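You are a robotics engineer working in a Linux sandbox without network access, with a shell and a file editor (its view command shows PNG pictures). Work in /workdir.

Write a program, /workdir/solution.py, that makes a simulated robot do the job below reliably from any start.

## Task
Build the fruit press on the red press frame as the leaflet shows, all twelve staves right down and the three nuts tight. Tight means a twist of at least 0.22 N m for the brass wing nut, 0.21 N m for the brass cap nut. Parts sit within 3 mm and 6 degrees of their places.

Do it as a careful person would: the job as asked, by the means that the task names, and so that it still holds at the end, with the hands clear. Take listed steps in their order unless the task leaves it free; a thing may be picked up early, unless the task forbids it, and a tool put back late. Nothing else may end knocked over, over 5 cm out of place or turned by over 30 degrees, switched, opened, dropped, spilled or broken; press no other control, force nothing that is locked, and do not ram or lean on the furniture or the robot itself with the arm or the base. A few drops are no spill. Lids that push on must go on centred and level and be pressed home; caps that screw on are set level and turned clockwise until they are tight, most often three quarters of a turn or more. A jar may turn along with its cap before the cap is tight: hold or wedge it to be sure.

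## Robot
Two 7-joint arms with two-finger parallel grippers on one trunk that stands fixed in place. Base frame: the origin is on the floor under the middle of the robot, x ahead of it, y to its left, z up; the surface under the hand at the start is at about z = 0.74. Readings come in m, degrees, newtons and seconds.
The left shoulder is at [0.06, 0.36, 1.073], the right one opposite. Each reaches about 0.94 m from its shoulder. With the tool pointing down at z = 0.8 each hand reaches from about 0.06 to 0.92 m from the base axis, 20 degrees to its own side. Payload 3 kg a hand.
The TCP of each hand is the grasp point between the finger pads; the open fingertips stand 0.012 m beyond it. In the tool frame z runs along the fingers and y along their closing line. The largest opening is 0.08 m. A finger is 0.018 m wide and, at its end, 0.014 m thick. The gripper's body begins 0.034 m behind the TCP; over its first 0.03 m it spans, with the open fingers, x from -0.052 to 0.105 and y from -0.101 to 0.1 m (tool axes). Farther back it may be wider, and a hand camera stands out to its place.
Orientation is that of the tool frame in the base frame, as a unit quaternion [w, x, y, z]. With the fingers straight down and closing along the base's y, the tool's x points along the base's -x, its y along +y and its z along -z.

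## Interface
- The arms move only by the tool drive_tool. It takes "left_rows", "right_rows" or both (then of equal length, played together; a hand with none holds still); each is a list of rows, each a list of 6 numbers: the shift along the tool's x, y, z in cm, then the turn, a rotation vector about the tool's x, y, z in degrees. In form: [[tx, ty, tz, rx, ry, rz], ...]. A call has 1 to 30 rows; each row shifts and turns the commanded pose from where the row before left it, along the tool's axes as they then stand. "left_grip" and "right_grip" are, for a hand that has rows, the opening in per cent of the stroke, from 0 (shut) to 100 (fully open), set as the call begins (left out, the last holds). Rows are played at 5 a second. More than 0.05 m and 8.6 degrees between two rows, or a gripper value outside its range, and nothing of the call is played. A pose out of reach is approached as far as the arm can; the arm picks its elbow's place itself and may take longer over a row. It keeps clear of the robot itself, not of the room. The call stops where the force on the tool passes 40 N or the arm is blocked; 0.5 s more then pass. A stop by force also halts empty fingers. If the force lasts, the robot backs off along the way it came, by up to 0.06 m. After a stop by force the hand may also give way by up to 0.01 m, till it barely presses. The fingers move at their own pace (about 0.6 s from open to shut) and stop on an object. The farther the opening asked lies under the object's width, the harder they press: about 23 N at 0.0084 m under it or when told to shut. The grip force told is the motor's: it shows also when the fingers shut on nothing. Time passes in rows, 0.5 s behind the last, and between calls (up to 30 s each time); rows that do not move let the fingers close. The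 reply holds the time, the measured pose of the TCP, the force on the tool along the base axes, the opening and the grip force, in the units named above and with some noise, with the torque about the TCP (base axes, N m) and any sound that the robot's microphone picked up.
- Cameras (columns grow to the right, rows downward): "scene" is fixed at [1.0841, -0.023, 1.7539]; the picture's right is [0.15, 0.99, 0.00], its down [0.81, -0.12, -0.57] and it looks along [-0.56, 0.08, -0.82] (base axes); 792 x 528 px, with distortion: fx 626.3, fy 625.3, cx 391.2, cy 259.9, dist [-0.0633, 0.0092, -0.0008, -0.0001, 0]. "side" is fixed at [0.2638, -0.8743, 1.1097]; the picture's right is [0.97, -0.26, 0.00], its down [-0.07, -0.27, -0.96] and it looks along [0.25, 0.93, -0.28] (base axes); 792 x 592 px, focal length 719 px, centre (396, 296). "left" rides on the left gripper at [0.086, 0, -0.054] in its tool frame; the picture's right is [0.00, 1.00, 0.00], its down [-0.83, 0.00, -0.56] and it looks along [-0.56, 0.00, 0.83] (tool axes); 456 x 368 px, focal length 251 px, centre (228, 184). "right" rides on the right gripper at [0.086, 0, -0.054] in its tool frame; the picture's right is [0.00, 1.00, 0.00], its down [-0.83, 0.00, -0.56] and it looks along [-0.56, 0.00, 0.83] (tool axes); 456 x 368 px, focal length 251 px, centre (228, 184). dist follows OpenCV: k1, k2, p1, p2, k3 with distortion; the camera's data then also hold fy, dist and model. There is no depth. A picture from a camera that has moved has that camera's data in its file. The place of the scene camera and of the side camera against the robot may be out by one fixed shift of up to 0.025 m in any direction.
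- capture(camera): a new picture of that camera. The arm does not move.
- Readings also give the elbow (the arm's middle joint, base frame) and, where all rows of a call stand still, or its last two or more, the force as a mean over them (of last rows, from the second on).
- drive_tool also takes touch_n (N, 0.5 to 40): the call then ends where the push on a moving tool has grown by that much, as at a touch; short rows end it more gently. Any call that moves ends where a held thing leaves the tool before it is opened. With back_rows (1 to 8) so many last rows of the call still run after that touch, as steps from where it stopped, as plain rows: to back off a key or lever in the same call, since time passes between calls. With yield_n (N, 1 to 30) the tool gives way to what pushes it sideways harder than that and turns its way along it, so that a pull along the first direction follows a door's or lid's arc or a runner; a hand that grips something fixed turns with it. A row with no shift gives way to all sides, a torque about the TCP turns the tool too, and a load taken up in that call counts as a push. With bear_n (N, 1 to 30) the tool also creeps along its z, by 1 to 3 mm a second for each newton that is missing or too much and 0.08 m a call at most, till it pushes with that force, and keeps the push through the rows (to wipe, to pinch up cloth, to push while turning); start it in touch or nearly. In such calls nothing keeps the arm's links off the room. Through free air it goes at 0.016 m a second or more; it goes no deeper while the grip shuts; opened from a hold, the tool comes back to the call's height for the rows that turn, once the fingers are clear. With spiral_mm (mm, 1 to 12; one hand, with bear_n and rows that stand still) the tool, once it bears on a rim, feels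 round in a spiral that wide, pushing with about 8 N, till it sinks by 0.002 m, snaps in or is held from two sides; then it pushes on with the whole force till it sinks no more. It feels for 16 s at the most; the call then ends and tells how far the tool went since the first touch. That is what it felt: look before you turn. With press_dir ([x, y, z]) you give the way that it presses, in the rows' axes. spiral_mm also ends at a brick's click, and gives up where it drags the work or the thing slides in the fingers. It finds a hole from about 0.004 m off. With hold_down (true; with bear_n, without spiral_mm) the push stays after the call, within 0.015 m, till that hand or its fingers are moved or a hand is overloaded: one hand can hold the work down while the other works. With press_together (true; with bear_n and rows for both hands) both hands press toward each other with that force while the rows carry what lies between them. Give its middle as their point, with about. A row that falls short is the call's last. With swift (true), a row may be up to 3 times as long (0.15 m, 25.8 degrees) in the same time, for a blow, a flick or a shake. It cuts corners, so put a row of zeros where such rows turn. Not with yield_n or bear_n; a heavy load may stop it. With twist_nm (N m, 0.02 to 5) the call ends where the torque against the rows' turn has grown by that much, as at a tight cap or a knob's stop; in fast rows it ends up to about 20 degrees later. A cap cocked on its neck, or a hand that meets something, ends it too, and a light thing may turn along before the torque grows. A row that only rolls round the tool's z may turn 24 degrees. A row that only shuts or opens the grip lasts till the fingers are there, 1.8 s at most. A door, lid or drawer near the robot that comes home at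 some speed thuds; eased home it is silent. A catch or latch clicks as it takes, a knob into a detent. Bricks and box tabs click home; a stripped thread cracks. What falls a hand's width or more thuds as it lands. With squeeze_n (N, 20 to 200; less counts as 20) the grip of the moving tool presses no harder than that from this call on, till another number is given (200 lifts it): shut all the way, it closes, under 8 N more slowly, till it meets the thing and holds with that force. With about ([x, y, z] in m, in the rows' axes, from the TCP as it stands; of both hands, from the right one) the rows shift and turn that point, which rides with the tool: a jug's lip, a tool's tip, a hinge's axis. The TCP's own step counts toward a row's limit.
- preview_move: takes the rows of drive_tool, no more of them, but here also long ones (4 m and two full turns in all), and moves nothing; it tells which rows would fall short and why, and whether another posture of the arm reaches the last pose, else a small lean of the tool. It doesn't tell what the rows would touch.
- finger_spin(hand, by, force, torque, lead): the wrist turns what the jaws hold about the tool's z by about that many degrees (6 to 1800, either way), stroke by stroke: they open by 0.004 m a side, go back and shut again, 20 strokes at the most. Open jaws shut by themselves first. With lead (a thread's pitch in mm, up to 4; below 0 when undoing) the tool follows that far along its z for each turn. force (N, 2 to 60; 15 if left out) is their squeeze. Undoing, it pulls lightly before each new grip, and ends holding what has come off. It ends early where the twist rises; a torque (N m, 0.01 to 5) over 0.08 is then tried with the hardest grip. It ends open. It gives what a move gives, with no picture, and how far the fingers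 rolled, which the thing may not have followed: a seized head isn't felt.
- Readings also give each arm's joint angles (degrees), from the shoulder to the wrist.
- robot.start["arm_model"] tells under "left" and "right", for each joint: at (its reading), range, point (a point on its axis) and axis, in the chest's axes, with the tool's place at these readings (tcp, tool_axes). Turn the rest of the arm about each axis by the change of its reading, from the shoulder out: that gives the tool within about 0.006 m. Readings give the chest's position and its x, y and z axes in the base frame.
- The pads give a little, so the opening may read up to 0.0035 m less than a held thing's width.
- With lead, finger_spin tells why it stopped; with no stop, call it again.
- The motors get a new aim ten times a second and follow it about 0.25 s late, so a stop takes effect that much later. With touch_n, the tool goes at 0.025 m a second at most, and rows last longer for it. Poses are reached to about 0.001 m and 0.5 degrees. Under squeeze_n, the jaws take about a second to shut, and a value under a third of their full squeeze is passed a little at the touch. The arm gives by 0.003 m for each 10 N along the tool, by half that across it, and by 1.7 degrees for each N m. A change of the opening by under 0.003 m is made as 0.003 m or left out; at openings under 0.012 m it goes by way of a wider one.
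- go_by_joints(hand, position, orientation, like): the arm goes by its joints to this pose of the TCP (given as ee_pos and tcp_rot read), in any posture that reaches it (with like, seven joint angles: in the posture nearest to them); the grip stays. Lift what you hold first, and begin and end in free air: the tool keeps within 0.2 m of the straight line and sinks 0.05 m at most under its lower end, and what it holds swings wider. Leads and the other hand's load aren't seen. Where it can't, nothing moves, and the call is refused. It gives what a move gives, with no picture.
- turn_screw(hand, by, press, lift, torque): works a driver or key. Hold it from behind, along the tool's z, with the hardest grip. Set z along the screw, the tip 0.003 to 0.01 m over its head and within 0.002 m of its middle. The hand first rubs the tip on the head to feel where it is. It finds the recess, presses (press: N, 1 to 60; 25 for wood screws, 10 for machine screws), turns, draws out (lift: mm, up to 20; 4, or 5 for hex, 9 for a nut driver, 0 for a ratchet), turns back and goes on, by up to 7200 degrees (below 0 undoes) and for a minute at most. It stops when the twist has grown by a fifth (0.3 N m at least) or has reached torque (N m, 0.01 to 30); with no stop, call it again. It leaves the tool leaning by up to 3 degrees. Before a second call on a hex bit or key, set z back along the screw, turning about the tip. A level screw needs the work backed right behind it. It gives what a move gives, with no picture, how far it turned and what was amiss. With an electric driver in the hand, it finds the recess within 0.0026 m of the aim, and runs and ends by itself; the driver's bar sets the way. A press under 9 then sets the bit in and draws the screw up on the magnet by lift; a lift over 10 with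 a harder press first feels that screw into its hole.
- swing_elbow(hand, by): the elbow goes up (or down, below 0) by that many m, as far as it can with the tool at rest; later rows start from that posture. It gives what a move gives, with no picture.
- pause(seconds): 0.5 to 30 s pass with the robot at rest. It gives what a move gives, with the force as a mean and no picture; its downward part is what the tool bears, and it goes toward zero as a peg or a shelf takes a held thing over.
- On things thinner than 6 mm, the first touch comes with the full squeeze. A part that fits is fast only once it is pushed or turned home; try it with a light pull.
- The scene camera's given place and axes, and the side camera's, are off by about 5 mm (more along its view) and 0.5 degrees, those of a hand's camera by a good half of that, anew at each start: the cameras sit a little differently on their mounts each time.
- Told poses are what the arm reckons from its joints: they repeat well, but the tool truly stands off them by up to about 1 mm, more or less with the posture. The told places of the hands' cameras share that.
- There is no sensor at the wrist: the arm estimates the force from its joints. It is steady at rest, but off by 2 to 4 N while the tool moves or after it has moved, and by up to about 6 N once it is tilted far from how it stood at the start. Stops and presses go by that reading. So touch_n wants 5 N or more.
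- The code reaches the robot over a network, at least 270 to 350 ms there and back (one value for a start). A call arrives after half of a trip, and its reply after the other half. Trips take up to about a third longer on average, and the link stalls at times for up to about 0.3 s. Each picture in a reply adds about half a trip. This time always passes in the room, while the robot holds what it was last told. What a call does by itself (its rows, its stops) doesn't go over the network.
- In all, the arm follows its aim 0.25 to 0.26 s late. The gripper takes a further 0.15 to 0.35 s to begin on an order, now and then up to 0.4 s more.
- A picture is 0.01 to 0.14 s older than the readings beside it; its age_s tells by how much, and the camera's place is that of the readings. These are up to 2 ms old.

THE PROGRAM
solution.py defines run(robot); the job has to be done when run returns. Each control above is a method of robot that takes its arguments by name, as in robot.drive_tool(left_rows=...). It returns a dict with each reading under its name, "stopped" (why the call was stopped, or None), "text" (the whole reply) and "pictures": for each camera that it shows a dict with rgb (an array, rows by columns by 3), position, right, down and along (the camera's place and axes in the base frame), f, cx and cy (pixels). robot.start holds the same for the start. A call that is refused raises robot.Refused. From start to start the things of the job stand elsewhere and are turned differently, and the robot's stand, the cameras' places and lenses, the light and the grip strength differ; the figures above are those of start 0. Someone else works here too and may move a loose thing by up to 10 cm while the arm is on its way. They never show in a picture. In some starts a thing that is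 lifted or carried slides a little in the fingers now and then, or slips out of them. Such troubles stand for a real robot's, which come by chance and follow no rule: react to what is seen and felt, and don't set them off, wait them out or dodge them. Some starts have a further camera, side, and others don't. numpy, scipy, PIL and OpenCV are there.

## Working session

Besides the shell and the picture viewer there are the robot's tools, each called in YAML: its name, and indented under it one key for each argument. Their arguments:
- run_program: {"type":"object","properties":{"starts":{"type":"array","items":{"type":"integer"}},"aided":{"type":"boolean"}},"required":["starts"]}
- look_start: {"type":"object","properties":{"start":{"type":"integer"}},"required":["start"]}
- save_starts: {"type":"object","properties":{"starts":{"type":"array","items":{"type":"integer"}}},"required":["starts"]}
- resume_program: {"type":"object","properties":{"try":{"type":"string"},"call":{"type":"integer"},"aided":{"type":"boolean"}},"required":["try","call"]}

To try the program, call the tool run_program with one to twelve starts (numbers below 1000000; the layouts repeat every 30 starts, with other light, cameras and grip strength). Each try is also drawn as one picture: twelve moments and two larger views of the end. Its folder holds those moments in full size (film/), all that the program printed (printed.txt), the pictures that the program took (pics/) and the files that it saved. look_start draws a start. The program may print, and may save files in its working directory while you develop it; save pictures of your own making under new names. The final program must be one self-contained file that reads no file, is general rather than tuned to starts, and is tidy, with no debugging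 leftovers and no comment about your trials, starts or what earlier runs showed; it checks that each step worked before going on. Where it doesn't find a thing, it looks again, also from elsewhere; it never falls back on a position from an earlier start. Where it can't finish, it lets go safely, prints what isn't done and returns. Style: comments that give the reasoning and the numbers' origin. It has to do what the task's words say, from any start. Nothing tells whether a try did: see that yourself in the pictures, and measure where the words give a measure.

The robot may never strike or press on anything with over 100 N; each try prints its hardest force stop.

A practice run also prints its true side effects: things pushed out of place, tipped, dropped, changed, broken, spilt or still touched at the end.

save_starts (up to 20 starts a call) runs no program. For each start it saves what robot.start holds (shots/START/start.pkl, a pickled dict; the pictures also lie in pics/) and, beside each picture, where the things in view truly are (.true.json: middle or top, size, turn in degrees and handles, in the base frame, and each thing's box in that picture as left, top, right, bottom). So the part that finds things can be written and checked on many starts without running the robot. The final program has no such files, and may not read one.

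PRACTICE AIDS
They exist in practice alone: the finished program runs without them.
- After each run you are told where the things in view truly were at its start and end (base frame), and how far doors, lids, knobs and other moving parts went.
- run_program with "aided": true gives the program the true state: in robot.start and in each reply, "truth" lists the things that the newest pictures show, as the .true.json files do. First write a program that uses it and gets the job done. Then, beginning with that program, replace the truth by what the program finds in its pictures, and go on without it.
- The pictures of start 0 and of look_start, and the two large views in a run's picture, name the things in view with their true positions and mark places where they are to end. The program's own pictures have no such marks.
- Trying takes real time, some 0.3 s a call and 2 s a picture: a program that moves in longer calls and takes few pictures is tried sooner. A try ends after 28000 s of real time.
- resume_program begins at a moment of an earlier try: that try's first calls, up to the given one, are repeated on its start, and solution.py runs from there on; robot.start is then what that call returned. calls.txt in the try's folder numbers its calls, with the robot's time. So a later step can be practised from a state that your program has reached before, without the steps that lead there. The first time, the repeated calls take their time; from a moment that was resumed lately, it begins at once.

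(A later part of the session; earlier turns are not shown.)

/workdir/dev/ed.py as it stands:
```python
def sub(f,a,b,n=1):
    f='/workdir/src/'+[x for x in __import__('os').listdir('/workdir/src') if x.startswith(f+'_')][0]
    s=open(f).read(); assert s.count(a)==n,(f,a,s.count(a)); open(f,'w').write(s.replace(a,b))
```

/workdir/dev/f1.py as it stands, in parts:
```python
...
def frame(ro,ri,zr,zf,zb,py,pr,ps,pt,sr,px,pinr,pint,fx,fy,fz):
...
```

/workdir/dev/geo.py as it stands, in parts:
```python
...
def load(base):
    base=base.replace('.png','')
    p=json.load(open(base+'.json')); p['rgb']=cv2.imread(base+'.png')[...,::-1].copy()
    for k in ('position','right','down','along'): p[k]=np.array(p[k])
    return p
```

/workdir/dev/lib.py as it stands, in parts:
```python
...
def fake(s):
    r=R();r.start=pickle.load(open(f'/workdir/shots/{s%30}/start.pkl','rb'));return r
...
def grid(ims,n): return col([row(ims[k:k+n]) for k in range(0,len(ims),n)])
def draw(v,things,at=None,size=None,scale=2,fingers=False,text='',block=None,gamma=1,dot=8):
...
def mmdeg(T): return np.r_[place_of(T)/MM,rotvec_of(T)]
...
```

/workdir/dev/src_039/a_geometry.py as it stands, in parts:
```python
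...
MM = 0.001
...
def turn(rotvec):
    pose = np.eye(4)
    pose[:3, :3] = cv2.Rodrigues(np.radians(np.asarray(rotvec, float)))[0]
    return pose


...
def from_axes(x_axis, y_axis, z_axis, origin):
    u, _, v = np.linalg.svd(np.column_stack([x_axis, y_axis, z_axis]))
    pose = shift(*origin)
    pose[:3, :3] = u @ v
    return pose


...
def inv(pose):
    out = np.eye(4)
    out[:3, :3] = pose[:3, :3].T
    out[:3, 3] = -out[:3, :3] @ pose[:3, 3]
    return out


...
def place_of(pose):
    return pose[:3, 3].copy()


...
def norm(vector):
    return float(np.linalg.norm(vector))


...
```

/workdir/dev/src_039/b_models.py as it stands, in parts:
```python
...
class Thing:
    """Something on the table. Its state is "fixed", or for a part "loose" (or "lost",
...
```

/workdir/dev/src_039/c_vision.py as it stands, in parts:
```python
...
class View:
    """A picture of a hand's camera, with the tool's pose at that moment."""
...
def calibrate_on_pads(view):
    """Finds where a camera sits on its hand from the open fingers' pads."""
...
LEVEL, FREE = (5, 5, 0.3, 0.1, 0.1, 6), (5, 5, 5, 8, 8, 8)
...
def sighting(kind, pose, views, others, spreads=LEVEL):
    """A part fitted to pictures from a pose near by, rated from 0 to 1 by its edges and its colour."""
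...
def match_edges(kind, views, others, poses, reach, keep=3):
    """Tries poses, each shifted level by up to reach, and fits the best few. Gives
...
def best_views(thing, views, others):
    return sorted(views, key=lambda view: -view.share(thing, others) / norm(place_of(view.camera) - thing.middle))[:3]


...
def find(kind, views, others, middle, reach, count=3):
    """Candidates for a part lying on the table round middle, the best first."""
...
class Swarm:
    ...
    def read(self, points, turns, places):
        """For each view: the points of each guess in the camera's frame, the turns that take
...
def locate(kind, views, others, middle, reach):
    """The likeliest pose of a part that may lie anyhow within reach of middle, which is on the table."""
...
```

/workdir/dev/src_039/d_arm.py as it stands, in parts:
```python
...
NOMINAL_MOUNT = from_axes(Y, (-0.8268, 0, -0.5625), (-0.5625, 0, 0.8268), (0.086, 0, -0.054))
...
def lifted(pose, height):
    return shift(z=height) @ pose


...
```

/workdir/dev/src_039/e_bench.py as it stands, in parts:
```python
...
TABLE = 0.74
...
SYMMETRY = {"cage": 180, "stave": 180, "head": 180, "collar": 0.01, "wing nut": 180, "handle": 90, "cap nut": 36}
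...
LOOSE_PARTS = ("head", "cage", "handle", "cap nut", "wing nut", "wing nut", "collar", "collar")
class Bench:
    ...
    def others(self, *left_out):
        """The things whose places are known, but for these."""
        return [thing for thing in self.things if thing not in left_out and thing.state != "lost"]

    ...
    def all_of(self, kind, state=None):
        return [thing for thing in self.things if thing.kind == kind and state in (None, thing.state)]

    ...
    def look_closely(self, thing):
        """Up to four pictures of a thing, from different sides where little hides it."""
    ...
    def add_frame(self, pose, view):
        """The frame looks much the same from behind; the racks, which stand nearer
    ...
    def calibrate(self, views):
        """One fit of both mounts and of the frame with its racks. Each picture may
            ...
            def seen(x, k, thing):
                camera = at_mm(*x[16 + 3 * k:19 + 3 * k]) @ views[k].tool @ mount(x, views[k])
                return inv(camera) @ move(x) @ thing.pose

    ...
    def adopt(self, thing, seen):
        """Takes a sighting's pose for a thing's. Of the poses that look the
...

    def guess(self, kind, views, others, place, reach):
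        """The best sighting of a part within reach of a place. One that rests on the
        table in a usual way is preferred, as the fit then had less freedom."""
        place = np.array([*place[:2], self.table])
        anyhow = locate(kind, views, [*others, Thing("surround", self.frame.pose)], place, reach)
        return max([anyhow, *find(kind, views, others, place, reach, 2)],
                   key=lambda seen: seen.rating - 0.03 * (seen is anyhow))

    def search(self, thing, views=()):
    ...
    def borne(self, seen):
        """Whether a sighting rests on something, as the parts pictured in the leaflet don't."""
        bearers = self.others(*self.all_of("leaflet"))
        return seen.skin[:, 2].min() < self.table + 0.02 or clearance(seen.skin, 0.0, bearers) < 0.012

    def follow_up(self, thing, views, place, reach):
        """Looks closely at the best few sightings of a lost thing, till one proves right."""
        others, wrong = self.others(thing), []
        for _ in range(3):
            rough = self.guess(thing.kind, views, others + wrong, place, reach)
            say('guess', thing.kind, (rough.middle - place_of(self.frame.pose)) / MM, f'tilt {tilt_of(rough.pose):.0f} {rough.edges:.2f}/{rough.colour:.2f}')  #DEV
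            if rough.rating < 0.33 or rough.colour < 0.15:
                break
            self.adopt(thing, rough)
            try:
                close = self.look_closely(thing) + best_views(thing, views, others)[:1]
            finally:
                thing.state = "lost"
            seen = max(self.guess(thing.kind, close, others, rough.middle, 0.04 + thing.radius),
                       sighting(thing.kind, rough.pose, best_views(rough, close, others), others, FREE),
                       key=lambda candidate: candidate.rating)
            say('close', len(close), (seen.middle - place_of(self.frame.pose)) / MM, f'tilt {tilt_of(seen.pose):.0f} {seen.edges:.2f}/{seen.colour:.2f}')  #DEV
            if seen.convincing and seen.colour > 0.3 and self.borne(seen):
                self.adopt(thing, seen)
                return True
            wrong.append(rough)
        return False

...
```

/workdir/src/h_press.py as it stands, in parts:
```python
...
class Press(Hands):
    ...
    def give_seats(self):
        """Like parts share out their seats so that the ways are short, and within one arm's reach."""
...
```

```bash
cd /workdir && cat src/d_arm.py; cat dev/lib.py; cat runs/039_start116/pics/704_left.json; ls runs/039_start116 runs/039_start116/pics | head -60
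```

```text
# --------------------------------------------------------------------------
# The arms.
# --------------------------------------------------------------------------

FINGERS_DOWN = turn(Y * 180)
# The hand camera's place on the tool by the data sheet; calibration corrects it.
NOMINAL_MOUNT = from_axes(Y, (-0.8268, 0, -0.5625), (-0.5625, 0, 0.8268), (0.086, 0, -0.054))
STROKE = 0.08
STILL = [0.0] * 6
REACH = 0.77    # from the shoulder, level, with the fingers down and room to rise
TOUCH = 10      # N: the force reading wanders by up to 4 N while the arm moves


class Trouble(Exception):
    """A step did not work out."""


class Stuck(Trouble):
    """There is no way to go on with a part as things stand."""


class Refusal(Trouble):
    """The robot would not make a move."""


def hand_pose(position, yaw=0.0, pitch=0.0):
    """Fingers down. At yaw 0 the camera is on the robot's side of them; a
    pitch below 0 raises it until, at -34, it looks straight down."""
    return shift(*position) @ turn(Z * yaw) @ turn(Y * -pitch) @ FINGERS_DOWN


def lifted(pose, height):
    return shift(z=height) @ pose


def between(start, end, step, degrees=8.0, extra_turns=0):
    """Poses along a straight line, start left out. The turn is split into a
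    lean and a roll about the tool's z, so the roll can go the long way round."""
    change = inv(start) @ end
    axis = np.cross(Z, change[:3, 2])
    lean = unit(axis) * tilt_of(change) if norm(axis) > 1e-9 else np.zeros(3)
    roll = yaw_of(turn(-lean) @ change) + 360 * extra_turns
    travel = place_of(end) - place_of(start)
    count = max(1, int(np.ceil(max(norm(travel) / step, np.hypot(norm(lean), roll) / degrees))))
    return [shift(*(travel * share)) @ start @ turn(lean * share) @ turn(Z * roll * share)
            for share in np.arange(1, count + 1) / count]


class Arm:
    def __init__(self, robot, side):
        self.robot, self.side = robot, side
        self.sign = 1 if side == "left" else -1
        model = robot.start["arm_model"][side]
        chest = from_axes(*robot.start["chest axes"], robot.start["chest position"])
        self.zero = np.array(model["at"])
        self.limits = np.array(model["range"])
        self.pivots = apply(chest, model["point"])
        self.axes = np.array(model["axis"]) @ chest[:3, :3].T
        self.axes /= np.linalg.norm(self.axes, axis=1, keepdims=True)
        self.zero_pose = chest @ from_axes(*model["tool_axes"], model["tcp"])
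        self.roll_sign = np.sign(self.axes[6] @ self.zero_pose[:3, 2])
        self.shoulder = shift(0.06, self.sign * 0.36, 1.073)
        self.berth = Thing("berth", shift(0.06, self.sign * -0.36, 1.073))
        self.skin = hand_skin(self.sign)
        self.mount = NOMINAL_MOUNT
        self.load = None            # the Thing in the fingers
        self.hold = np.eye(4)       # its pose in the tool's frame
        self.held_gap = 0.0         # the opening with which it was taken
        self.read(robot.start)

    def read(self, reply):
        w, x, y, z = reply[self.side + "_tcp_rot"]
        self.pose = shift(*reply[self.side + "_ee_pos"])
        self.pose[:3, :3] = Rotation.from_quat([x, y, z, w]).as_matrix()
        self.joints = np.array(reply[self.side + "_joint angles"])
        self.gap = reply[self.side + "_finger_gap"]
        self.force = np.array(reply[self.side + "_force"])  #DEV
        self.torque = np.array(reply[self.side + "_ft_torque"])
        self.stopped = reply["stopped"]
        self.reply = reply
        if self.load:
            self.load.pose = self.pose @ self.hold

    # ---- kinematics, to foresee reach, joint ends and the links' whereabouts

    def forward(self, joints):
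        """The tool's pose and each joint's point and axis."""
        turns = Rotation.from_rotvec(self.axes * (joints - self.zero)[:, None], degrees=True)
        rotation, origin = np.eye(3), np.zeros(3)
        pivots, axes = np.zeros((7, 3)), np.zeros((7, 3))
        for k, matrix in enumerate(turns.as_matrix()):
            pivots[k], axes[k] = rotation @ self.pivots[k] + origin, rotation @ self.axes[k]
            rotation = rotation @ matrix
            origin = pivots[k] - rotation @ self.pivots[k]
        moved = shift(*origin)
        moved[:3, :3] = rotation
        return moved @ self.zero_pose, pivots, axes

    def solve(self, goal, joints, rounds=6, tidy=0.0, swivel=0.0):
        """Joint angles near the given ones that reach goal, or None. With tidy the
        upper arm's roll is also drawn toward swivel; at 0 the elbow is at its highest."""
        if joints is None:
            return None
        for _ in range(rounds):
            pose, pivots, axes = self.forward(joints)
            error = np.r_[place_of(goal) - place_of(pose), 0.3 * np.radians(rotvec_of(goal @ inv(pose)))]
            if norm(error) < 0.0005 and tidy * abs(joints[2] - swivel) < 0.5:
                break
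            jacobian = np.vstack([np.cross(axes, place_of(pose) - pivots).T, 0.3 * axes.T])
            inverse = jacobian.T @ np.linalg.inv(jacobian @ jacobian.T + 1e-4 * np.eye(6))
            wish = tidy * (swivel - joints) * (np.arange(7) == 2)
            step = np.degrees(inverse @ error) + wish - inverse @ jacobian @ wish
            joints = joints + step * min(1.0, 25.0 / max(np.abs(step).max(), 1e-9))
        return joints if norm(error) < 0.002 else None

    def stretch(self, place):
        return norm((place - self.pivots[0])[:2])

    def slack(self, joints):
        """Degrees to the nearest joint end. An all but straight elbow counts as one."""
        if joints is None:
            return -1.0
        return float(min((joints - self.limits[:, 0]).min(), (self.limits[:, 1] - joints).min() + 2,
                         joints[3] - 36.0))

    def natural(self, pose, swivel=0.0):
        """The joint angles for a pose with the elbow up, or swivelled out from there, and the
        wrist's roll nearest its middle; None if there are none with 6 degrees to spare."""
        out = place_of(pose) - self.pivots[0]
        guess = np.array([-self.sign * np.degrees(np.arctan2(out[1], out[0])), 15, 0, 120, 0, 50, 0.0])
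        start = self.forward(guess)[0]
        for waypoint in between(start, pose, 0.15, 30.0):
            guess = self.solve(waypoint, guess, 8, 0.5)
        if guess is None:
            return None
        middle = self.limits[6].mean()
        guess[6] = middle + wrap(guess[6] - middle)
        if swivel:      # an upper arm that stands upright can't take the elbow anywhere by rolling
            guess = self.solve(pose, guess, 20, 0.7, swivel) if self.slack(guess) > 6.0 and guess[1] > 25 else None
        return guess if self.slack(guess) > 6.0 else None

    def balls(self, pose, joints, gap, loaded=True):
        """Hand, fingers, wrist, forearm and load as points with radii."""
        _, pivots, axes = self.forward(joints)
        wrist, elbow = pivots[5], pivots[3]
        # The arms mirror each other: each forearm holds its wrist from the inner side, with a dome there.
        inner, back = -self.sign * np.sign(self.axes[5, 1]) * axes[5], unit(elbow - wrist)
        links = [(apply(pose, Z * -0.2), 48), (apply(pose, Z * -0.25), 48), ((apply(pose, Z * -0.21) + wrist) / 2, 52),
                 (wrist - 0.01 * inner, 56), (wrist + 0.035 * inner, 61), (wrist + 0.072 * inner, 54),
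                 (wrist + 0.08 * inner + 0.08 * back, 50), (wrist + 0.06 * inner + 0.15 * back, 55),
                 (wrist + 0.02 * inner + 0.23 * back, 72), (elbow, 80)]
        links, radii = map(np.array, zip(*links))
        skin = [self.skin, finger_skin(round(gap, 3))]
        if self.load and loaded:
            skin.append(apply(self.hold, shape_skin(self.load.shape)))
        skin = apply(pose, np.vstack(skin))
        return np.vstack([skin, links]), np.r_[np.zeros(len(skin)), radii * MM]

    # ---- motion

    def order(self, control, **options):
        """One call of the robot. A load is lost if the robot says so, or the fingers have all but shut."""
        try:
            self.read(getattr(self.robot, control)(**options))
        except self.robot.Refused as refusal:
            raise Refusal(f"a move was refused: {refusal}") from refusal
        if self.load and (self.gap < self.held_gap / 3 or "left the tool" in (self.stopped or "")):
            lost, self.load = self.load, None
            lost.state = "lost"
            raise Trouble(f"the {lost.kind} slipped out of the {self.side} hand")

    def drive(self, rows, opening=None, **options):
        """Plays rows, 30 to a call; tells whether they ran to their end."""
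        if opening is not None:
            options[self.side + "_grip"] = float(np.clip(100 * opening / STROKE, 0, 100))
        options = {name: value for name, value in options.items() if value is not None}
        for first in range(0, len(rows), 30):
            options[self.side + "_rows"] = [[float(value) for value in row] for row in rows[first:first + 30]]
            self.order("drive_tool", **options)
            if self.stopped:
                return False
        return True

    def place_elbow(self, goal, swivel):
        """The arm picks its elbow's place itself, and that drifts from move to move. This brings back
        the posture that leads down to the planned one at goal. A swing keeps the tool at rest but ends
        up to 50 mm short; going by the joints is exact, and keeps the tool near in steps of 80 mm."""
        pose = {"position": self.reply[self.side + "_ee_pos"], "orientation": self.reply[self.side + "_tcp_rot"]}
        posture = self.solve(self.pose, self.natural(goal, swivel), 20)

        def astray():
            return 0.0 if posture is None else norm(self.forward(posture)[1][3] - self.forward(self.joints)[1][3])

        with contextlib.suppress(Refusal):
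            if astray() > 0.07 and not swivel:
                self.order("swing_elbow", hand=self.side, by=0.3)
            for _ in range(4):
                if astray() > 0.025:
                    like = self.joints + (posture - self.joints) / np.ceil(astray() / 0.08)
                    self.order("go_by_joints", hand=self.side, like=like.tolist(), **pose)
                    if swivel or astray() > 0.025: say('elbow', swivel, self.joints, round(astray(), 3))  #DEV

    def follow(self, poses, opening=None, rest=2, **options):
        """Moves through poses, then rests: the arm is 0.25 s behind its aim."""
        steps = [inv(a) @ b for a, b in zip([self.pose] + poses, poses)]
        rows = [[*(place_of(step) * 100), *rotvec_of(step)] for step in steps]
        return self.drive(rows + [STILL] * rest, opening, **options)

    def slide(self, vector, step=0.01, opening=None, rest=2, **options):
        """Shifts the commanded pose by a vector of the base frame."""
        count = max(1, int(np.ceil(norm(vector) / step)))
        row = [*(self.pose[:3, :3].T @ vector * 100 / count), 0, 0, 0]
        return self.drive([row] * count + [STILL] * rest, opening, **options)

    def roll_room(self, way=1):
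        """How far the wrist can still roll clockwise, seen from above (or, with -1, back)."""
        return abs(self.limits[6, int(way * self.roll_sign > 0)] - self.joints[6]) - 14.0

    def roll(self, degrees, step=20.0, rest=2, **options):
        """Rolls about the fingers' axis, and tells how far it really went."""
        count = max(1, int(np.ceil(abs(degrees) / step)))
        pose, wrist = self.pose, self.joints[6]
        self.drive([[0, 0, 0, 0, 0, degrees / count]] * count + [STILL] * rest, **options)
        rough = self.roll_sign * (self.joints[6] - wrist)
        return rough + wrap(yaw_of(inv(pose) @ self.pose) - rough)

    def set_grip(self, opening, **options):
        """The fingers need up to 0.75 s to start and 0.6 s to travel."""
        self.drive([STILL] * 5, opening, **options)

    def viewpoint(self, target, distance, yaw, pitch):
        """The hand's pose with target in the middle of its picture. The yaw counts from the arm's own side."""
        pose = hand_pose((0, 0, 0), self.sign * yaw, pitch)
        return shift(*(target - apply(pose @ self.mount, Z * distance))) @ pose

    def look(self):
        picture = self.robot.capture(camera=self.side)["pictures"][self.side]
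        return View(picture, self)
import pickle,sys,glob,time,os,json
for _f in sorted(glob.glob('/workdir/src/[a-z]_*.py')): exec(compile(open(_f).read(),_f,'exec'))
np.set_printoptions(precision=3,suppress=True,linewidth=200)
class R: pass
def fake(s):
    r=R();r.start=pickle.load(open(f'/workdir/shots/{s%30}/start.pkl','rb'));return r
def survey(d):
    c,out,truth=pickle.load(open(d+'/views.pkl','rb'));r=fake(int(d.split('start')[-1]));arms={h:Arm(r,h) for h in('left','right')};vs=[]
    for h,pose,gap,pic in out:
        a=arms[h];a.pose=pose;a.gap=gap;vs.append(View(pic,a))
    return c,arms,vs,truth
def row(ims):
    h=max(i.shape[0] for i in ims);return np.hstack([cv2.copyMakeBorder(i,0,h-i.shape[0],0,4,0) for i in ims])
def col(ims):
    w=max(i.shape[1] for i in ims);return np.vstack([cv2.copyMakeBorder(i,0,4,0,w-i.shape[1],0) for i in ims])
def grid(ims,n): return col([row(ims[k:k+n]) for k in range(0,len(ims),n)])
def draw(v,things,at=None,size=None,scale=2,fingers=False,text='',block=None,gamma=1,dot=8):
    size=size or v.image.shape[1::-1]
    o=np.zeros(2) if at is None else np.round(v.pixels(apply(inv(v.camera),at))-np.array(size)/2)
    im=cv2.warpAffine(v.image[...,::-1].copy(),np.array([[scale,0,-o[0]*scale],[0,scale,-o[1]*scale]],float),(int(size[0]*scale),int(size[1]*scale)),flags=cv2.INTER_CUBIC)
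    im=(255*(np.clip(im,0,255)/255.)**gamma).astype('u1');B=v.blockers(things if block is None else block)
    for sh,T in v.blockers(things)[0 if fingers else 1:]:
        P,_=v.edges(sh,T,B if sh is not v.fingers else [])
        for q in (v.pixels(apply(T,P))-o)*scale: cv2.circle(im,tuple(int(a) for a in np.round(q*8)),dot,(0,255,0),-1,cv2.LINE_AA,3)
    cv2.putText(im,text,(2,14),0,.45,(0,255,255),1);return im
def loadview(run,n):
    d=pickle.load(open(f'/workdir/runs/{run}/view{n:04d}.pkl','rb'));a=Arm(fake(int(run.split('start')[-1])),d['side']);a.pose,a.gap,a.mount,a.hold=d['tool'],d['gap'],d['mount'],d['hold']
    things=[Thing(*t) for t in d['things']];a.load=None if d['load'] is None else things[d['load']]
    return View(d['pic'],a),things
def views(run): return [int(f[-8:-4]) for f in sorted(glob.glob(f'/workdir/runs/{run}/view0*.pkl'))]
def mmdeg(T): return np.r_[place_of(T)/MM,rotvec_of(T)]
def say(*a): print(*a)
def loadstate(run,n=None):
    f=sorted(glob.glob(f'/workdir/runs/{run}*/state*.pkl'))[-1] if n is None else glob.glob(f'/workdir/runs/{run}*/state{n:04d}.pkl')[0]
    d=pickle.load(open(f,'rb'));r=R();r.start=d['start'];shop=Press(r);shop.things=[]
    for t in d['things']:
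        o=Thing(t['kind'],t['pose']); t.pop('rating',0); o.__dict__.update(t); shop.things.append(o)
    shop.frame=shop.things[d['frame']]; shop.table=d['table']; shop.active=shop.arms[d['active']=='right']
    for a,(m,h,l,r) in zip(shop.arms,d['arms']):
        a.mount,a.hold,a.load=m,h,None if l is None else shop.things[l]; a.read(r)
    return shop
def blame(s,arm,pose,gap,thing,lifts=(0,.02,.05)):
    q=arm.natural(pose)
    if q is None: return 'reach'
    P,r=arm.balls(pose,q,gap,False);c=[(round(min(clearance(P+l*Z,r,[t]) for l in lifts)*1000,1),t.kind) for t in s.others(thing)]
    return sorted(c)[:2],round(arm.slack(q)),round(((P[:,2]-r).min()-s.table)*1000,1)
def layout(n):
    s=Press(fake(n));s.things=[Thing(*t) for t in pickle.load(open('/workdir/dev/layouts.pkl','rb'))[n] if t[1][0,3]>.05];s.frame=s.things[2];return s
def advance(s,stage):
    cage,head=s.all_of('cage')[0],s.all_of('head')[0]
    if stage>=1: cage.pose=s.frame.pose@at_mm(z=45)@turn(Z*90)
    if stage>=2:
        for k,t in enumerate(s.all_of('stave')): t.pose=cage.pose@turn(Z*(15+30*k))@at_mm(x=66)
    if stage>=3: head.pose=s.frame.pose@at_mm(z=142)@turn(Z*90)
def table_of(T): return Thing('surround',[t for t in T if t.kind=='frame'][0].pose,'fixed')
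def surveyed(run):
    n=int(sorted(glob.glob(f'/workdir/runs/{run}/state*.pkl'))[0][-8:-4]);s=loadstate(run,n);V=[loadview(run,k)[0] for k in views(run) if k<=n]
    for v in V: v.arm.mount=s.arms[v.arm.side=='right'].mount
    return s,V
{"position": [0.4831, -0.1013, 1.1762], "right": [0.0013, 1.0, -0.0006], "down": [0.9875, -0.0013, 0.1573], "along": [0.1573, -0.0007, -0.9875], "f": 251.1, "cx": 228.0, "cy": 184.0, "age_s": 0.1}runs/039_start116:
calls.txt
film
film.png
pics
printed.txt
solution.py

runs/039_start116/pics:
000_left.json
000_left.png
000_right.json
000_right.png
000_scene.json
000_scene.png
000_side.json
000_side.png
005_left.json
005_left.png
007_left.json
007_left.png
010_left.json
010_left.png
012_left.json
012_left.png
015_left.json
015_left.png
020_right.json
020_right.png
023_right.json
023_right.png
027_right.json
027_right.png
029_right.json
029_right.png
032_right.json
032_right.png
040_left.json
040_left.png
050_left.json
050_left.png
057_left.json
057_left.png
061_left.json
061_left.png
069_left.json
069_left.png
075_left.json
075_left.png
079_left.json
079_left.png
088_left.json
088_left.png
094_left.json
094_left.png
099_left.json
099_left.png
1001_right.json
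1001_right.png
1005_right.json
```

```bash
cd /workdir && grep -n "class Thing" -A75 src/b_models.py | head -120; grep -n "^PARTS" -B12 -A22 src/f_grips.py; grep -n "SPINDLE_TOP\|HANDLE" src/b_models.py | head
```

```text
268:class Thing:
269-    """Something on the table. Its state is "fixed", or for a part "loose" (or "lost",
270-    while its pose is not known), then "started" (a nut on its thread) and "built in"."""
271-
272-    def __init__(self, kind, pose, state="loose"):
273-        self.kind, self.pose, self.state = kind, pose, state
274-        self.shape = SHAPES[kind]
275-        self.seat = None                # where a part belongs
276-        self.home = pose                # where it was last taken from
277-        self.moves = 0                  # how often it has been set out
278-        self.edges = self.colour = 0.0  # how well these matched when it was seen
279-        self.arm = None                 # of a started nut: who turns it,
280-        self.turned = 0.0               # how far it has been turned,
281-        self.twists = []                # and the twist read on the way
282-
283-    @property
284-    def rating(self):
285-        return (self.edges + self.colour) / 2
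286-
287-    @property
288-    def convincing(self):
289-        """A part that is really there rates 0.55 to 0.9, and mere clutter under 0.4. The glossy
290-        handle mirrors the table and rates less. Polished metal may mirror any colour, so very
291-        good edges make up for a poor one; a collar's flat top may show none of its own at all."""
292-        mark = 0.43 if self.kind == "handle" else 0.48
293-        flat_top = self.kind == "collar" and not self.on_its_rim
294-        mirrors = self.edges > 0.56 if flat_top else self.edges > 0.72 and self.colour > 0.1
295-        return min(self.rating, self.edges) > mark or mirrors
296-
297-    @property
298-    def middle(self):
299-        return apply(self.pose, np.mean(self.shape.bounds(), axis=0))
300-
301-    @property
302-    def radius(self):
303-        return norm(np.ptp(self.shape.bounds(), axis=0)) / 2
304-
305-    @property
306-    def skin(self):
307-        return apply(self.pose, shape_skin(self.shape))
308-
309-    @property
310-    def upright(self):
311-        return tilt_of(self.pose) < 20.0
312-
313-    @property
314-    def on_its_side(self):
315-        """Whether it is a wing nut that lies on its hub, rolled onto a wing or not."""
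316-        return self.kind == "wing nut" and abs(self.pose[2, 1]) > 0.88 and abs(self.pose[2, 2]) < 0.2
317-
318-    @property
319-    def on_its_rim(self):
320-        return self.kind == "collar" and abs(self.pose[2, 2]) < 0.05
321-
322-    def levelled(self):
323-        """Its pose, turned about its own z so that its y is up."""
324-        return self.pose @ turn(Z * -np.degrees(np.arctan2(*self.pose[2, :2])))
325-
326-    def upended(self):
327-        """Its pose upside down in the same place."""
328-        return self.pose @ shift(z=self.shape.bounds()[1][2]) @ turn(X * 180)
329-
330-
331-def clearance(points, radii, things, enough=0.03):
332-    """The least distance from these balls to the things, up to enough. Taken to
333-    the solids' face planes, it errs on the safe side near corners."""
334-    least, columns = enough, np.vstack([points.T, np.ones(len(points))]).astype(np.float32)
335-    radii = np.broadcast_to(radii, len(points))
336-    for thing in things:
337-        if least < 0:
338-            break
339-        local = inv(thing.pose)[:3].astype(np.float32) @ columns
340-        low, high = np.float32(thing.shape.bounds())[..., None]
341-        near = np.maximum(low - local, local - high).max(axis=0) - radii < least
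342-        if near.any():
343-            normals, offsets, starts = thing.shape.planes()
46-    how far (mm) over its seat it first meets something, and its grips when upright."""
47-    seats: list
48-    period: int
49-    entry: float
50-    grips: list
51-
52-
53-def on_posts(z):
54-    return [at_mm(0, side * POST_Y, z) for side in (1, -1)]
55-
56-
57-HEAD_SEAT = POST_SHOULDER - BAR_FOOT
58:PARTS = {
59-    # Held across the double wall of the top hoop, at one of the slots.
60-    "cage": Part([at_mm(z=TRAY_FLOOR) @ turn(Z * 90)], 180, PIN_TOP - TRAY_FLOOR,
61-                 [grip for k in range(12)
62-                  for grip in grips_from_above(SLOT_RADIUS, CAGE_TOP - 8, (90, -90), 15, 36, 15 + 30 * k)]),
63-    "stave": Part([turn(Z * (15 + 30 * k)) @ at_mm(SLOT_RADIUS, 0, TRAY_FLOOR) for k in range(12)], 180, CAGE_TOP,
64-                  [grip for lean in (0, 20, -20) for grip in grips_from_above(
65-                      0, STAVE_LENGTH - 9, (90, -90), 10, 26, price=abs(lean) / 30, lean=lean)]),
66-    # By the spindle's square, best closing along the bar: the camera then sees both holes.
67-    "head": Part([at_mm(z=HEAD_SEAT) @ turn(Z * 90)], 180, POST_TOP - POST_SHOULDER,
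68-                 grips_from_above(0, SQUARE_FOOT + FINGERTIP + 1, (90, -90), 10, 34)
69-                 + grips_from_above(0, SQUARE_FOOT + FINGERTIP + 1, (0, 180), 10, 34, price=1.0)),
70-    # The small parts are held with the fingertips just over whatever they rest on.
71-    "collar": Part(on_posts(HEAD_SEAT + BAR_TOP), 15, POST_TOP - HEAD_SEAT - BAR_TOP,
72-                   grips_from_above(0, FINGERTIP + 1, range(0, 360, 15), 24, 36)),
73-    "wing nut": Part(on_posts(HEAD_SEAT + BAR_TOP + COLLAR_TOP), 30, POST_TOP - HEAD_SEAT - BAR_TOP - COLLAR_TOP,
74-                     grips_from_above(0, FINGERTIP + 2, (0, 180), 17, 30)),
75-    # Across the hub's corners, between the arms; close to the robot the hand has to lean.
76-    "handle": Part([at_mm(z=HEAD_SEAT + SQUARE_FOOT)], 90, SPINDLE_TOP - SQUARE_FOOT,
77-                   [grip for lean in (0, 15, -15) for grip in grips_from_above(
78-                       0, finger_drop(lean) + 1, (45, 135, 225, 315), 39.6, 56, price=abs(lean) / 30, lean=lean)]),
79-    "cap nut": Part([at_mm(z=HEAD_SEAT + SQUARE_FOOT + HANDLE_TOP)], 36, SPINDLE_TOP - SQUARE_FOOT - HANDLE_TOP,
80-                    grips_from_above(0, CAP_TOP - 3, range(0, 360, 36), 27.5, 42)),
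13:BAR_FOOT, BAR_TOP, SQUARE_FOOT, SQUARE_TOP, SPINDLE_TOP = 42.0, 57.5, 122.0, 131.0, 143.5
14:COLLAR_TOP, HANDLE_TOP, CAP_TOP = 8.0, 12.0, 24.0
106:    shape.rod(3.6, SQUARE_TOP, SPINDLE_TOP - 0.5, edges="")
107:    shape.circle(3.0, SPINDLE_TOP)
142:    shape.box(both(14.0), both(14.0), (0.0, HANDLE_TOP), edges="top side")
143:    shape.loop(rectangle(both(5.5), both(5.5)), HANDLE_TOP)
```

```bash
cd /workdir && cat > dev/t116.py <<'EOF'
exec(open('/workdir/dev/lib.py').read())
from PIL import Image
run='039_start116'
s=Press(fake(116))
def pic(n):
    f=glob.glob(f'/workdir/runs/{run}/pics/{n:03d}_*t.png')[0]; d=json.load(open(f[:-3]+'json')); d['rgb']=np.array(Image.open(f).convert('RGB'))
    a=s.arms['right' in f.split('/')[-1]]; a.pose=from_axes(d['right'],d['down'],d['along'],d['position'])@inv(NOMINAL_MOUNT); a.gap=0.0799
    return View(d,a)
V=[pic(n) for n in (5,7,10,12,15,20,23,27,29,32)]
for v in (V[0],V[5]): print(calibrate_on_pads(v))
f=find("frame",[V[0]],s.things,np.array([0.55,0,TABLE]),0.45,1); s.add_frame(f[0].pose,V[0]); s.calibrate(V)
middle=place_of(s.frame.pose)
for l in find("leaflet",V,s.others(),middle+0.3*X,0.25,1): s.things.append(Thing("leaflet",l.pose,"fixed"))
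for kind in LOOSE_PARTS:
    found=find(kind,V,s.others(),middle,0.75,1 if kind in("head","cage") else 3); s.things.append(Thing(kind,s.frame.pose,"lost")); s.adopt(s.things[-1],found[0])
s.give_seats()
for t in s.things:
    if t.seat is not None and t.kind not in('handle','cap nut'): t.pose,t.state=t.seat,'built in'
R=[pic(n) for n in (702,704,706,708,713,715,717,719)]
h=s.all_of('handle')[0]; h.state='lost'; others=s.others(h)
t0=time.time()
g=locate('handle',R,[*others,Thing('surround',s.frame.pose)],middle,0.8); print('swarm',mmdeg(inv(h.seat)@g.pose),g.edges,g.colour,g.rating,time.time()-t0)
t0=time.time()
poses=[lifted(h.seat,z*MM)@turn(Z*yaw) for z in (0,4,8,12) for yaw in np.arange(0,90,9)]
g=match_edges('handle',best_views(Thing('handle',h.seat),R,others),others,poses,0.003); print('seat',mmdeg(inv(h.seat)@g.pose),g.edges,g.colour,g.rating,time.time()-t0)
g=sighting('handle',g.pose,best_views(g,R,others),others,FREE); print('free',mmdeg(inv(h.seat)@g.pose),g.edges,g.colour,g.rating,g.convincing,s.borne(g))
cv2.imwrite('/tmp/o.png',grid([draw(v,[g],g.middle,(220,160),3,block=[*others,g]) for v in R[1:4]+R[5:]],3))
EOF
OMP_NUM_THREADS=1 python3 dev/t116.py
```

```text
0.8545123136478399
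0.8383669944845058
front 1.73 1.42 0
calibrated [ 599.759 -100.159  740.519] 0.08 0.82 10
swarm [-108.003  -42.457 -232.296  -77.222   52.875  -55.826] 0.4085888532443078 0.4222751 0.41543198 5.592191934585571
seat [-1.353 -0.304  0.022 -0.096 -0.099  0.172] 0.7681090012895212 0.6722614 0.7201852 0.7483162879943848
free [-1.    -0.058 -0.549  0.198  0.182  0.467] 0.74378780387775 0.62220347 0.6829957 True True
```

View /tmp/o.png

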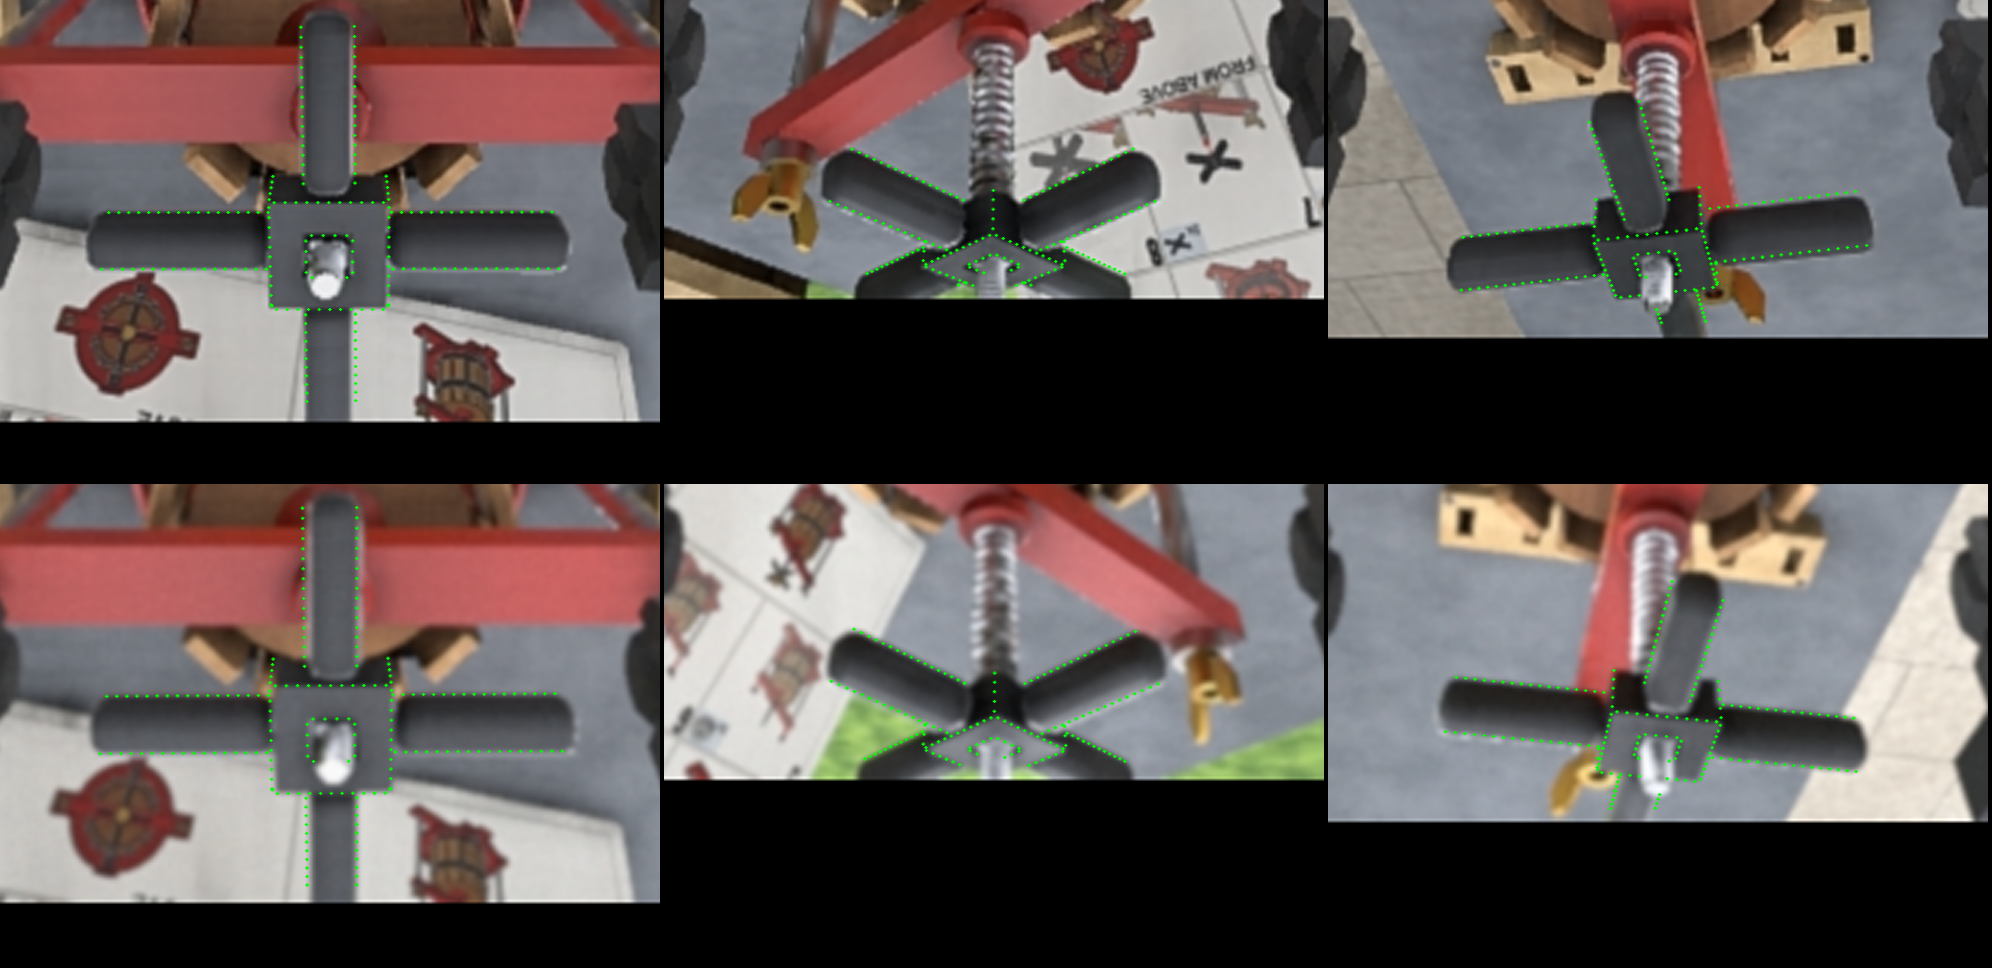

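```bash
cd /workdir && cat > /tmp/e1.py <<'EOF'
exec(open('/workdir/dev/ed.py').read())
sub('e','''    def guess(self, kind, views, others, place, reach):
        """The best sighting of a part within reach of a place. One that rests on the
        table in a usual way is preferred, as the fit then had less freedom."""
        place = np.array([*place[:2], self.table])
        anyhow = locate(kind, views, [*others, Thing("surround", self.frame.pose)], place, reach)
        return max([anyhow, *find(kind, views, others, place, reach, 2)],
                   key=lambda seen: seen.rating - 0.03 * (seen is anyhow))
''','''    def guess(self, thing, views, others, place, reach):
        """The best sighting of a lost part within reach of a place. One that rests in a usual
        way, on the table or on its seat, is preferred, as the fit then had less freedom."""
        place = np.array([*place[:2], self.table])
        anyhow = locate(thing.kind, views, [*others, Thing("surround", self.frame.pose)], place, reach)
        usual = find(thing.kind, views, others, place, reach, 2)
        if thing.seat is not None and norm((place_of(thing.seat) - place)[:2]) < reach:
            usual.append(self.on_its_seat(thing, views, others))
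        return max([anyhow, *usual], key=lambda seen: seen.rating - 0.03 * (seen is anyhow))

    def on_its_seat(self, thing, views, others):
        """A sighting of a part that has dropped into its seat, or is caught just short of it:
        a nut on its thread, 8 mm up, or the handle on the spindle's square, 9 mm up."""
        yaws = np.arange(0, SYMMETRY[thing.kind], 9) if thing.kind in ("handle", "wing nut", "cap nut") else [0]
        poses = [lifted(thing.seat, rise * MM) @ turn(Z * yaw) for rise in (0, 4, 8.5) for yaw in yaws]
        return match_edges(thing.kind, best_views(Thing(thing.kind, thing.seat), views, others), others, poses, 0.003)
''')
sub('e','rough = self.guess(thing.kind, views,','rough = self.guess(thing, views,')
sub('e','seen = max(self.guess(thing.kind, close,','seen = max(self.guess(thing, close,')
sub('e','''            self.adopt(thing, rough)
            try:
                close = self.look_closely(thing) + best_views(thing, views, others)[:1]
            finally:
                thing.state = "lost"
''','''            self.things.append(rough)       # the hands keep off it meanwhile
            try:
                close = self.look_closely(rough) + best_views(rough, views, others)[:1]
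            finally:
                self.things.remove(rough)
''')
EOF
python3 /tmp/e1.py; grep -c "slipped" runs/03[2347]*/say.txt | grep -v ":0" | head -50; grep -n "slipped" -A6 runs/037_start9[0-9]/say.txt | cut -c1-170 | head -60; cat dev/harness.py
```

```text
runs/032_start51/say.txt:2
runs/032_start55/say.txt:1
runs/032_start74/say.txt:2
runs/033_start60/say.txt:4
runs/033_start61/say.txt:1
runs/033_start65/say.txt:16
runs/033_start66/say.txt:4
runs/033_start69/say.txt:2
runs/033_start70/say.txt:2
runs/033_start71/say.txt:3
runs/033_start72/say.txt:1
runs/034_start76/say.txt:3
runs/034_start78/say.txt:2
runs/034_start80/say.txt:2
runs/034_start81/say.txt:3
runs/034_start82/say.txt:1
runs/034_start83/say.txt:1
runs/034_start84/say.txt:2
runs/034_start86/say.txt:4
runs/034_start88/say.txt:2
runs/037_start34/say.txt:3
runs/037_start89/say.txt:4
runs/037_start91/say.txt:2
runs/037_start94/say.txt:7
runs/037_start96/say.txt:1
runs/037_start97/say.txt:2
runs/037_start98/say.txt:2
runs/037_start91/say.txt:89:[197 468s] TROUBLE the stave slipped out of the right hand
runs/037_start91/say.txt-90-[221 512s] spot stave ['0.75/0.55'] [ 0. 0.5 0.4 0. -0. 0.1]
runs/037_start91/say.txt-91-[221 512s] spot stave ['0.74/0.81'] [-0.1 0.3 0.4 0. 0. -0.4]
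runs/037_start91/say.txt-92-[221 512s] spot head ['0.81/0.90'] [-0.8 0.6 0.7 0. 0.1 0. ]
runs/037_start91/say.txt-93-[221 512s] spot handle ['0.72/0.51'] [ 0.2 -0.7 -0.3 -0. -0. 0.1]
runs/037_start91/say.txt-94-[221 512s] spot cap nut ['0.77/0.70'] [-0.2 1.2 -0.2 0. 0. 3.5]
runs/037_start91/say.txt-95-[221 512s] spot wing nut ['0.76/0.79'] [-0.1 0. 0.2 0. 0.1 -0. ]
--
runs/037_start91/say.txt:281:[591 1279s] TROUBLE the handle slipped out of the left hand
runs/037_start91/say.txt-282-[610 1313s] spot cap nut ['0.83/0.70'] [ 0. -1. 0.1 0. 0. -8.9]
runs/037_start91/say.txt-283-[610 1313s] guess handle [-90.6 460.3 5.2] tilt 0 0.68/0.50
runs/037_start91/say.txt-284-[621 1342s] close 5 [-90.7 460.6 5.2] tilt 0 0.75/0.56
runs/037_start91/say.txt-285-[621 1342s] pick handle left 0.66/0.70 rough False slant False lean 15 yaw -126 -> -45 tilt 0 -> 0  
runs/037_start91/say.txt-286-[624 1352s] spot handle ['0.87/0.78'] [-0.2 -0.2 0. 0. -0. 0.1]
runs/037_start91/say.txt-287-[627 1360s] grasp [ 0.1 -0.1 -0.3] gap 0.0389 of 0.0396 [-0.2 -1.7 -1.4] 33.7
--
runs/037_start94/say.txt:68:[150 353s] TROUBLE the stave slipped out of the left hand
runs/037_start94/say.txt-69-[163 380s] elbow 0.0 [-13.6 -25.9 -15.5 132.3 -6.8 72.9 -25.6] 0.041
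runs/037_start94/say.txt-70-[173 395s] spot stave ['0.63/0.58'] [-0.3 0.1 1. 0. -0.1 0. ]
runs/037_start94/say.txt-71-[173 395s] spot stave ['0.64/0.47'] [-0.1 0.1 0.6 0.1 -0.1 0.2]
runs/037_start94/say.txt-72-[173 395s] spot stave ['0.62/0.65'] [-0.2 0.2 0.7 0.1 -0.1 0.8]
runs/037_start94/say.txt-73-[173 395s] spot stave ['0.54/0.59'] [ 1.1 0.2 -0.5 0. -0.1 0.1]
runs/037_start94/say.txt-74-[173 395s] spot stave ['0.61/0.82'] [-0.8 0. 0.6 -0. 0. -0.5]
--
runs/037_start94/say.txt:87:[197 462s] TROUBLE the stave slipped out of the left hand
runs/037_start94/say.txt-88-[210 489s] elbow 0.0 [-13.8 -25.8 -15.3 132.5 -6.5 72.7 -25.7] 0.04
runs/037_start94/say.txt-89-[220 504s] spot stave ['0.61/0.57'] [ 0.2 0.2 0.7 -0. -0. -0. ]
runs/037_start94/say.txt-90-[220 504s] spot stave ['0.63/0.47'] [-0.1 0.4 0.9 0.1 -0. 0.3]
runs/037_start94/say.txt-91-[220 504s] spot stave ['0.56/0.64'] [-0.1 0.1 0.8 0.1 0. -0.2]
runs/037_start94/say.txt-92-[220 504s] spot stave ['0.58/0.59'] [ 0.1 -0. 0.3 -0. -0. 1.2]
runs/037_start94/say.txt-93-[220 504s] spot stave ['0.66/0.81'] [ 0.3 0. 0.7 0. -0.1 -0.9]
--
runs/037_start94/say.txt:106:[245 576s] TROUBLE the stave slipped out of the left hand
runs/037_start94/say.txt-107-[267 616s] spot stave ['0.50/0.52'] [-0. -0.3 0.1 -0. -0.1 0. ]
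runs/037_start94/say.txt-108-[267 616s] spot stave ['0.58/0.46'] [ 0.4 -0.2 0. 0. -0.1 0.1]
runs/037_start94/say.txt-109-[267 616s] spot stave ['0.60/0.65'] [ 0.7 0.2 -0.5 0. -0.1 0.7]
runs/037_start94/say.txt-110-[267 616s] spot stave ['0.56/0.58'] [-0. -0.3 -0.2 -0. -0. -1. ]
runs/037_start94/say.txt-111-[267 616s] spot stave ['0.62/0.81'] [-0.4 -0.2 -0. 0. -0. 0.1]
runs/037_start94/say.txt-112-[267 616s] spot head ['0.76/0.92'] [ 0.1 0.4 0.2 -0.1 0. -0. ]
--
runs/037_start94/say.txt:170:[396 928s] TROUBLE the stave slipped out of the right hand
runs/037_start94/say.txt-171-[422 975s] spot head ['0.70/0.92'] [-0.1 0. 0.6 0. -0. 0. ]
runs/037_start94/say.txt-172-[422 975s] spot handle ['0.59/0.52'] [-0.1 -0.2 -0.4 -0. -0. 0.1]
runs/037_start94/say.txt-173-[422 975s] spot cap nut ['0.73/0.74'] [ 0.1 1. -0.5 -0. -0. 7. ]
runs/037_start94/say.txt-174-[422 975s] spot wing nut ['0.74/0.79'] [-0.6 -0.1 0.3 -0. 0.6 -0. ]
runs/037_start94/say.txt-175-[422 975s] spot wing nut ['0.59/0.77'] [ 0.7 0.1 0.1 -0. 0.2 -0. ]
runs/037_start94/say.txt-176-[422 975s] spot collar ['0.77/0.76'] [-0.3 0.3 0.4 0. 0. -4. ]
--
runs/037_start94/say.txt:232:[541 1272s] TROUBLE the collar slipped out of the right hand
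runs/037_start94/say.txt-233-[566 1316s] spot handle ['0.59/0.51'] [ 0.6 0.8 0.3 -0. -0. 0.3]
runs/037_start94/say.txt-234-[566 1316s] spot cap nut ['0.85/0.83'] [-0.1 -0.9 0. -0. 0. -8.5]
runs/037_start94/say.txt-235-[566 1316s] spot wing nut ['0.78/0.78'] [-0.2 0.3 -0. -0. 0.4 0. ]
runs/037_start94/say.txt-236-[566 1316s] spot wing nut ['0.70/0.80'] [-0.8 0.1 -0.2 -0. 0.4 -0. ]
runs/037_start94/say.txt-237-[566 1316s] spot collar ['0.68/0.57'] [ 0.3 -0.9 -0.3 0. 0. -4. ]
runs/037_start94/say.txt-238-[566 1316s] guess collar [ -22. -300.7 4.2] tilt 0 0.78/0.71
--
runs/037_start94/say.txt:243:[583 1364s] TROUBLE the collar slipped out of the right hand
runs/037_start94/say.txt-244-[610 1412s] spot handle ['0.62/0.51'] [-1.1 -0.2 0. -0. -0. -0.8]
runs/037_start94/say.txt-245-[610 1412s] spot cap nut ['0.85/0.80'] [ 0.4 -0.5 -0. 0. -0. 3.5]
runs/037_start94/say.txt-246-[610 1412s] spot wing nut ['0.82/0.79'] [ 0.1 -0.1 -0.7 0. -0.2 0. ]


# ---------------- dev harness ----------------
import pickle, os, time as _time
np.set_printoptions(precision=2, suppress=True, linewidth=200)
RESUME=None
class Proxy:
    def __init__(s, robot, start, n=0): s.r=robot; s.start=start; s.Refused=robot.Refused; s.n=n; s.t=0; s.shop=None; s.log=open('log.txt','w')
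    def __getattr__(s, name):
        f=getattr(s.r,name)
        def g(**k):
            s.n+=1; r=f(**k); s.t=r.get('time',s.t)
            kk={a:(len(b) if a.endswith('rows') else b) for a,b in k.items()}
            side='left' if 'left_rows' in k or 'left' in(k.get('hand'),k.get('camera')) else 'right'
            print(s.n,s.t,name,kk,r.get(side+'_ee_pos'),'gap',r.get(side+'_finger_gap'),'F',r.get(side+'_force'),'T',r.get(side+'_ft_torque'),'q',r.get(side+'_joint angles'),r.get('stopped'),'|',[l for l in r['text'].split('\n') if not l.startswith(('left','right','chest','time','stopped','taken'))],file=s.log,flush=True)
            if name=='capture' and s.shop:
                a=s.shop.arms[side=='right']
                pickle.dump(dict(side=side,tool=a.pose,gap=a.gap,mount=a.mount,hold=a.hold,load=s.shop.things.index(a.load) if a.load else None,things=[(t.kind,t.pose,t.state) for t in s.shop.things],pic=r['pictures'][side]),open(f'view{s.n:04d}.pkl','wb'))
            return r
        return g
SAY=open('say.txt','w')
def say(*a): print(f'[{PX.n} {PX.t:.0f}s]',*[x[x.find(':')+2:][17:50] if isinstance(x,str) and x.startswith('stopped') else ' '.join(str(np.round(x,1)).split()) if isinstance(x,np.ndarray) else x for x in a],flush=True,file=SAY)
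def mmdeg(T): return np.r_[place_of(T)/MM,rotvec_of(T)]
def save(shop):
    idx=lambda t: None if t is None else shop.things.index(t)
    pickle.dump(dict(start={k:v for k,v in PX.start.items() if k!='pictures'},things=[{k:v and v.side if k=='arm' else v for k,v in t.__dict__.items() if k!='shape'} for t in shop.things],frame=idx(shop.frame),table=shop.table,active=shop.active and shop.active.side,
        arms=[(a.mount,a.hold,idx(a.load),{k:v for k,v in a.reply.items() if k!='pictures'}) for a in shop.arms]),open(f'state{PX.n:04d}.pkl','wb'))
def begin(robot, cls, resume=None):
    global PX
    resume=resume or (RESUME if robot.start['time']>1 else None)
    if resume:
        class cls(cls):
            def attempt(s,f,*a):
                if f.__name__=='survey' or (a and getattr(a[0],'state','')=='built in') or (f.__name__=='clear_away' and not s.all_of(a[0][-1],'loose')): return True
                return super().attempt(f,*a)
            def give_seats(s): pass
    if not resume:
        PX=Proxy(robot,robot.start); shop=PX.shop=cls(PX); return shop
    d=pickle.load(open(f'/workdir/runs/{resume[0]}/state{resume[1]:04d}.pkl','rb'))
    PX=Proxy(robot,d['start'],resume[1]); shop=PX.shop=cls(PX); shop.things=[]
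    for t in d['things']:
        o=Thing(t['kind'],t['pose']); t.pop('rating',0); o.__dict__.update(t); shop.things.append(o); o.arm=shop.arms[t['arm']=='right'] if t.get('arm') else None
    shop.frame=shop.things[d['frame']]; shop.table=d['table']; shop.active=shop.arms[d['active']=='right']
    for a,(m,h,l,r) in zip(shop.arms,d['arms']):
        a.mount,a.hold,a.load=m,h,None if l is None else shop.things[l]; a.read(r)
    return shop
def steps(s,*fs):
    import traceback
    try:
        for f in fs: f();save(s);say('done',f.__name__)
    except Exception:
        say(traceback.format_exc());save(s);print('FAILED',traceback.format_exc().splitlines()[-1])
```

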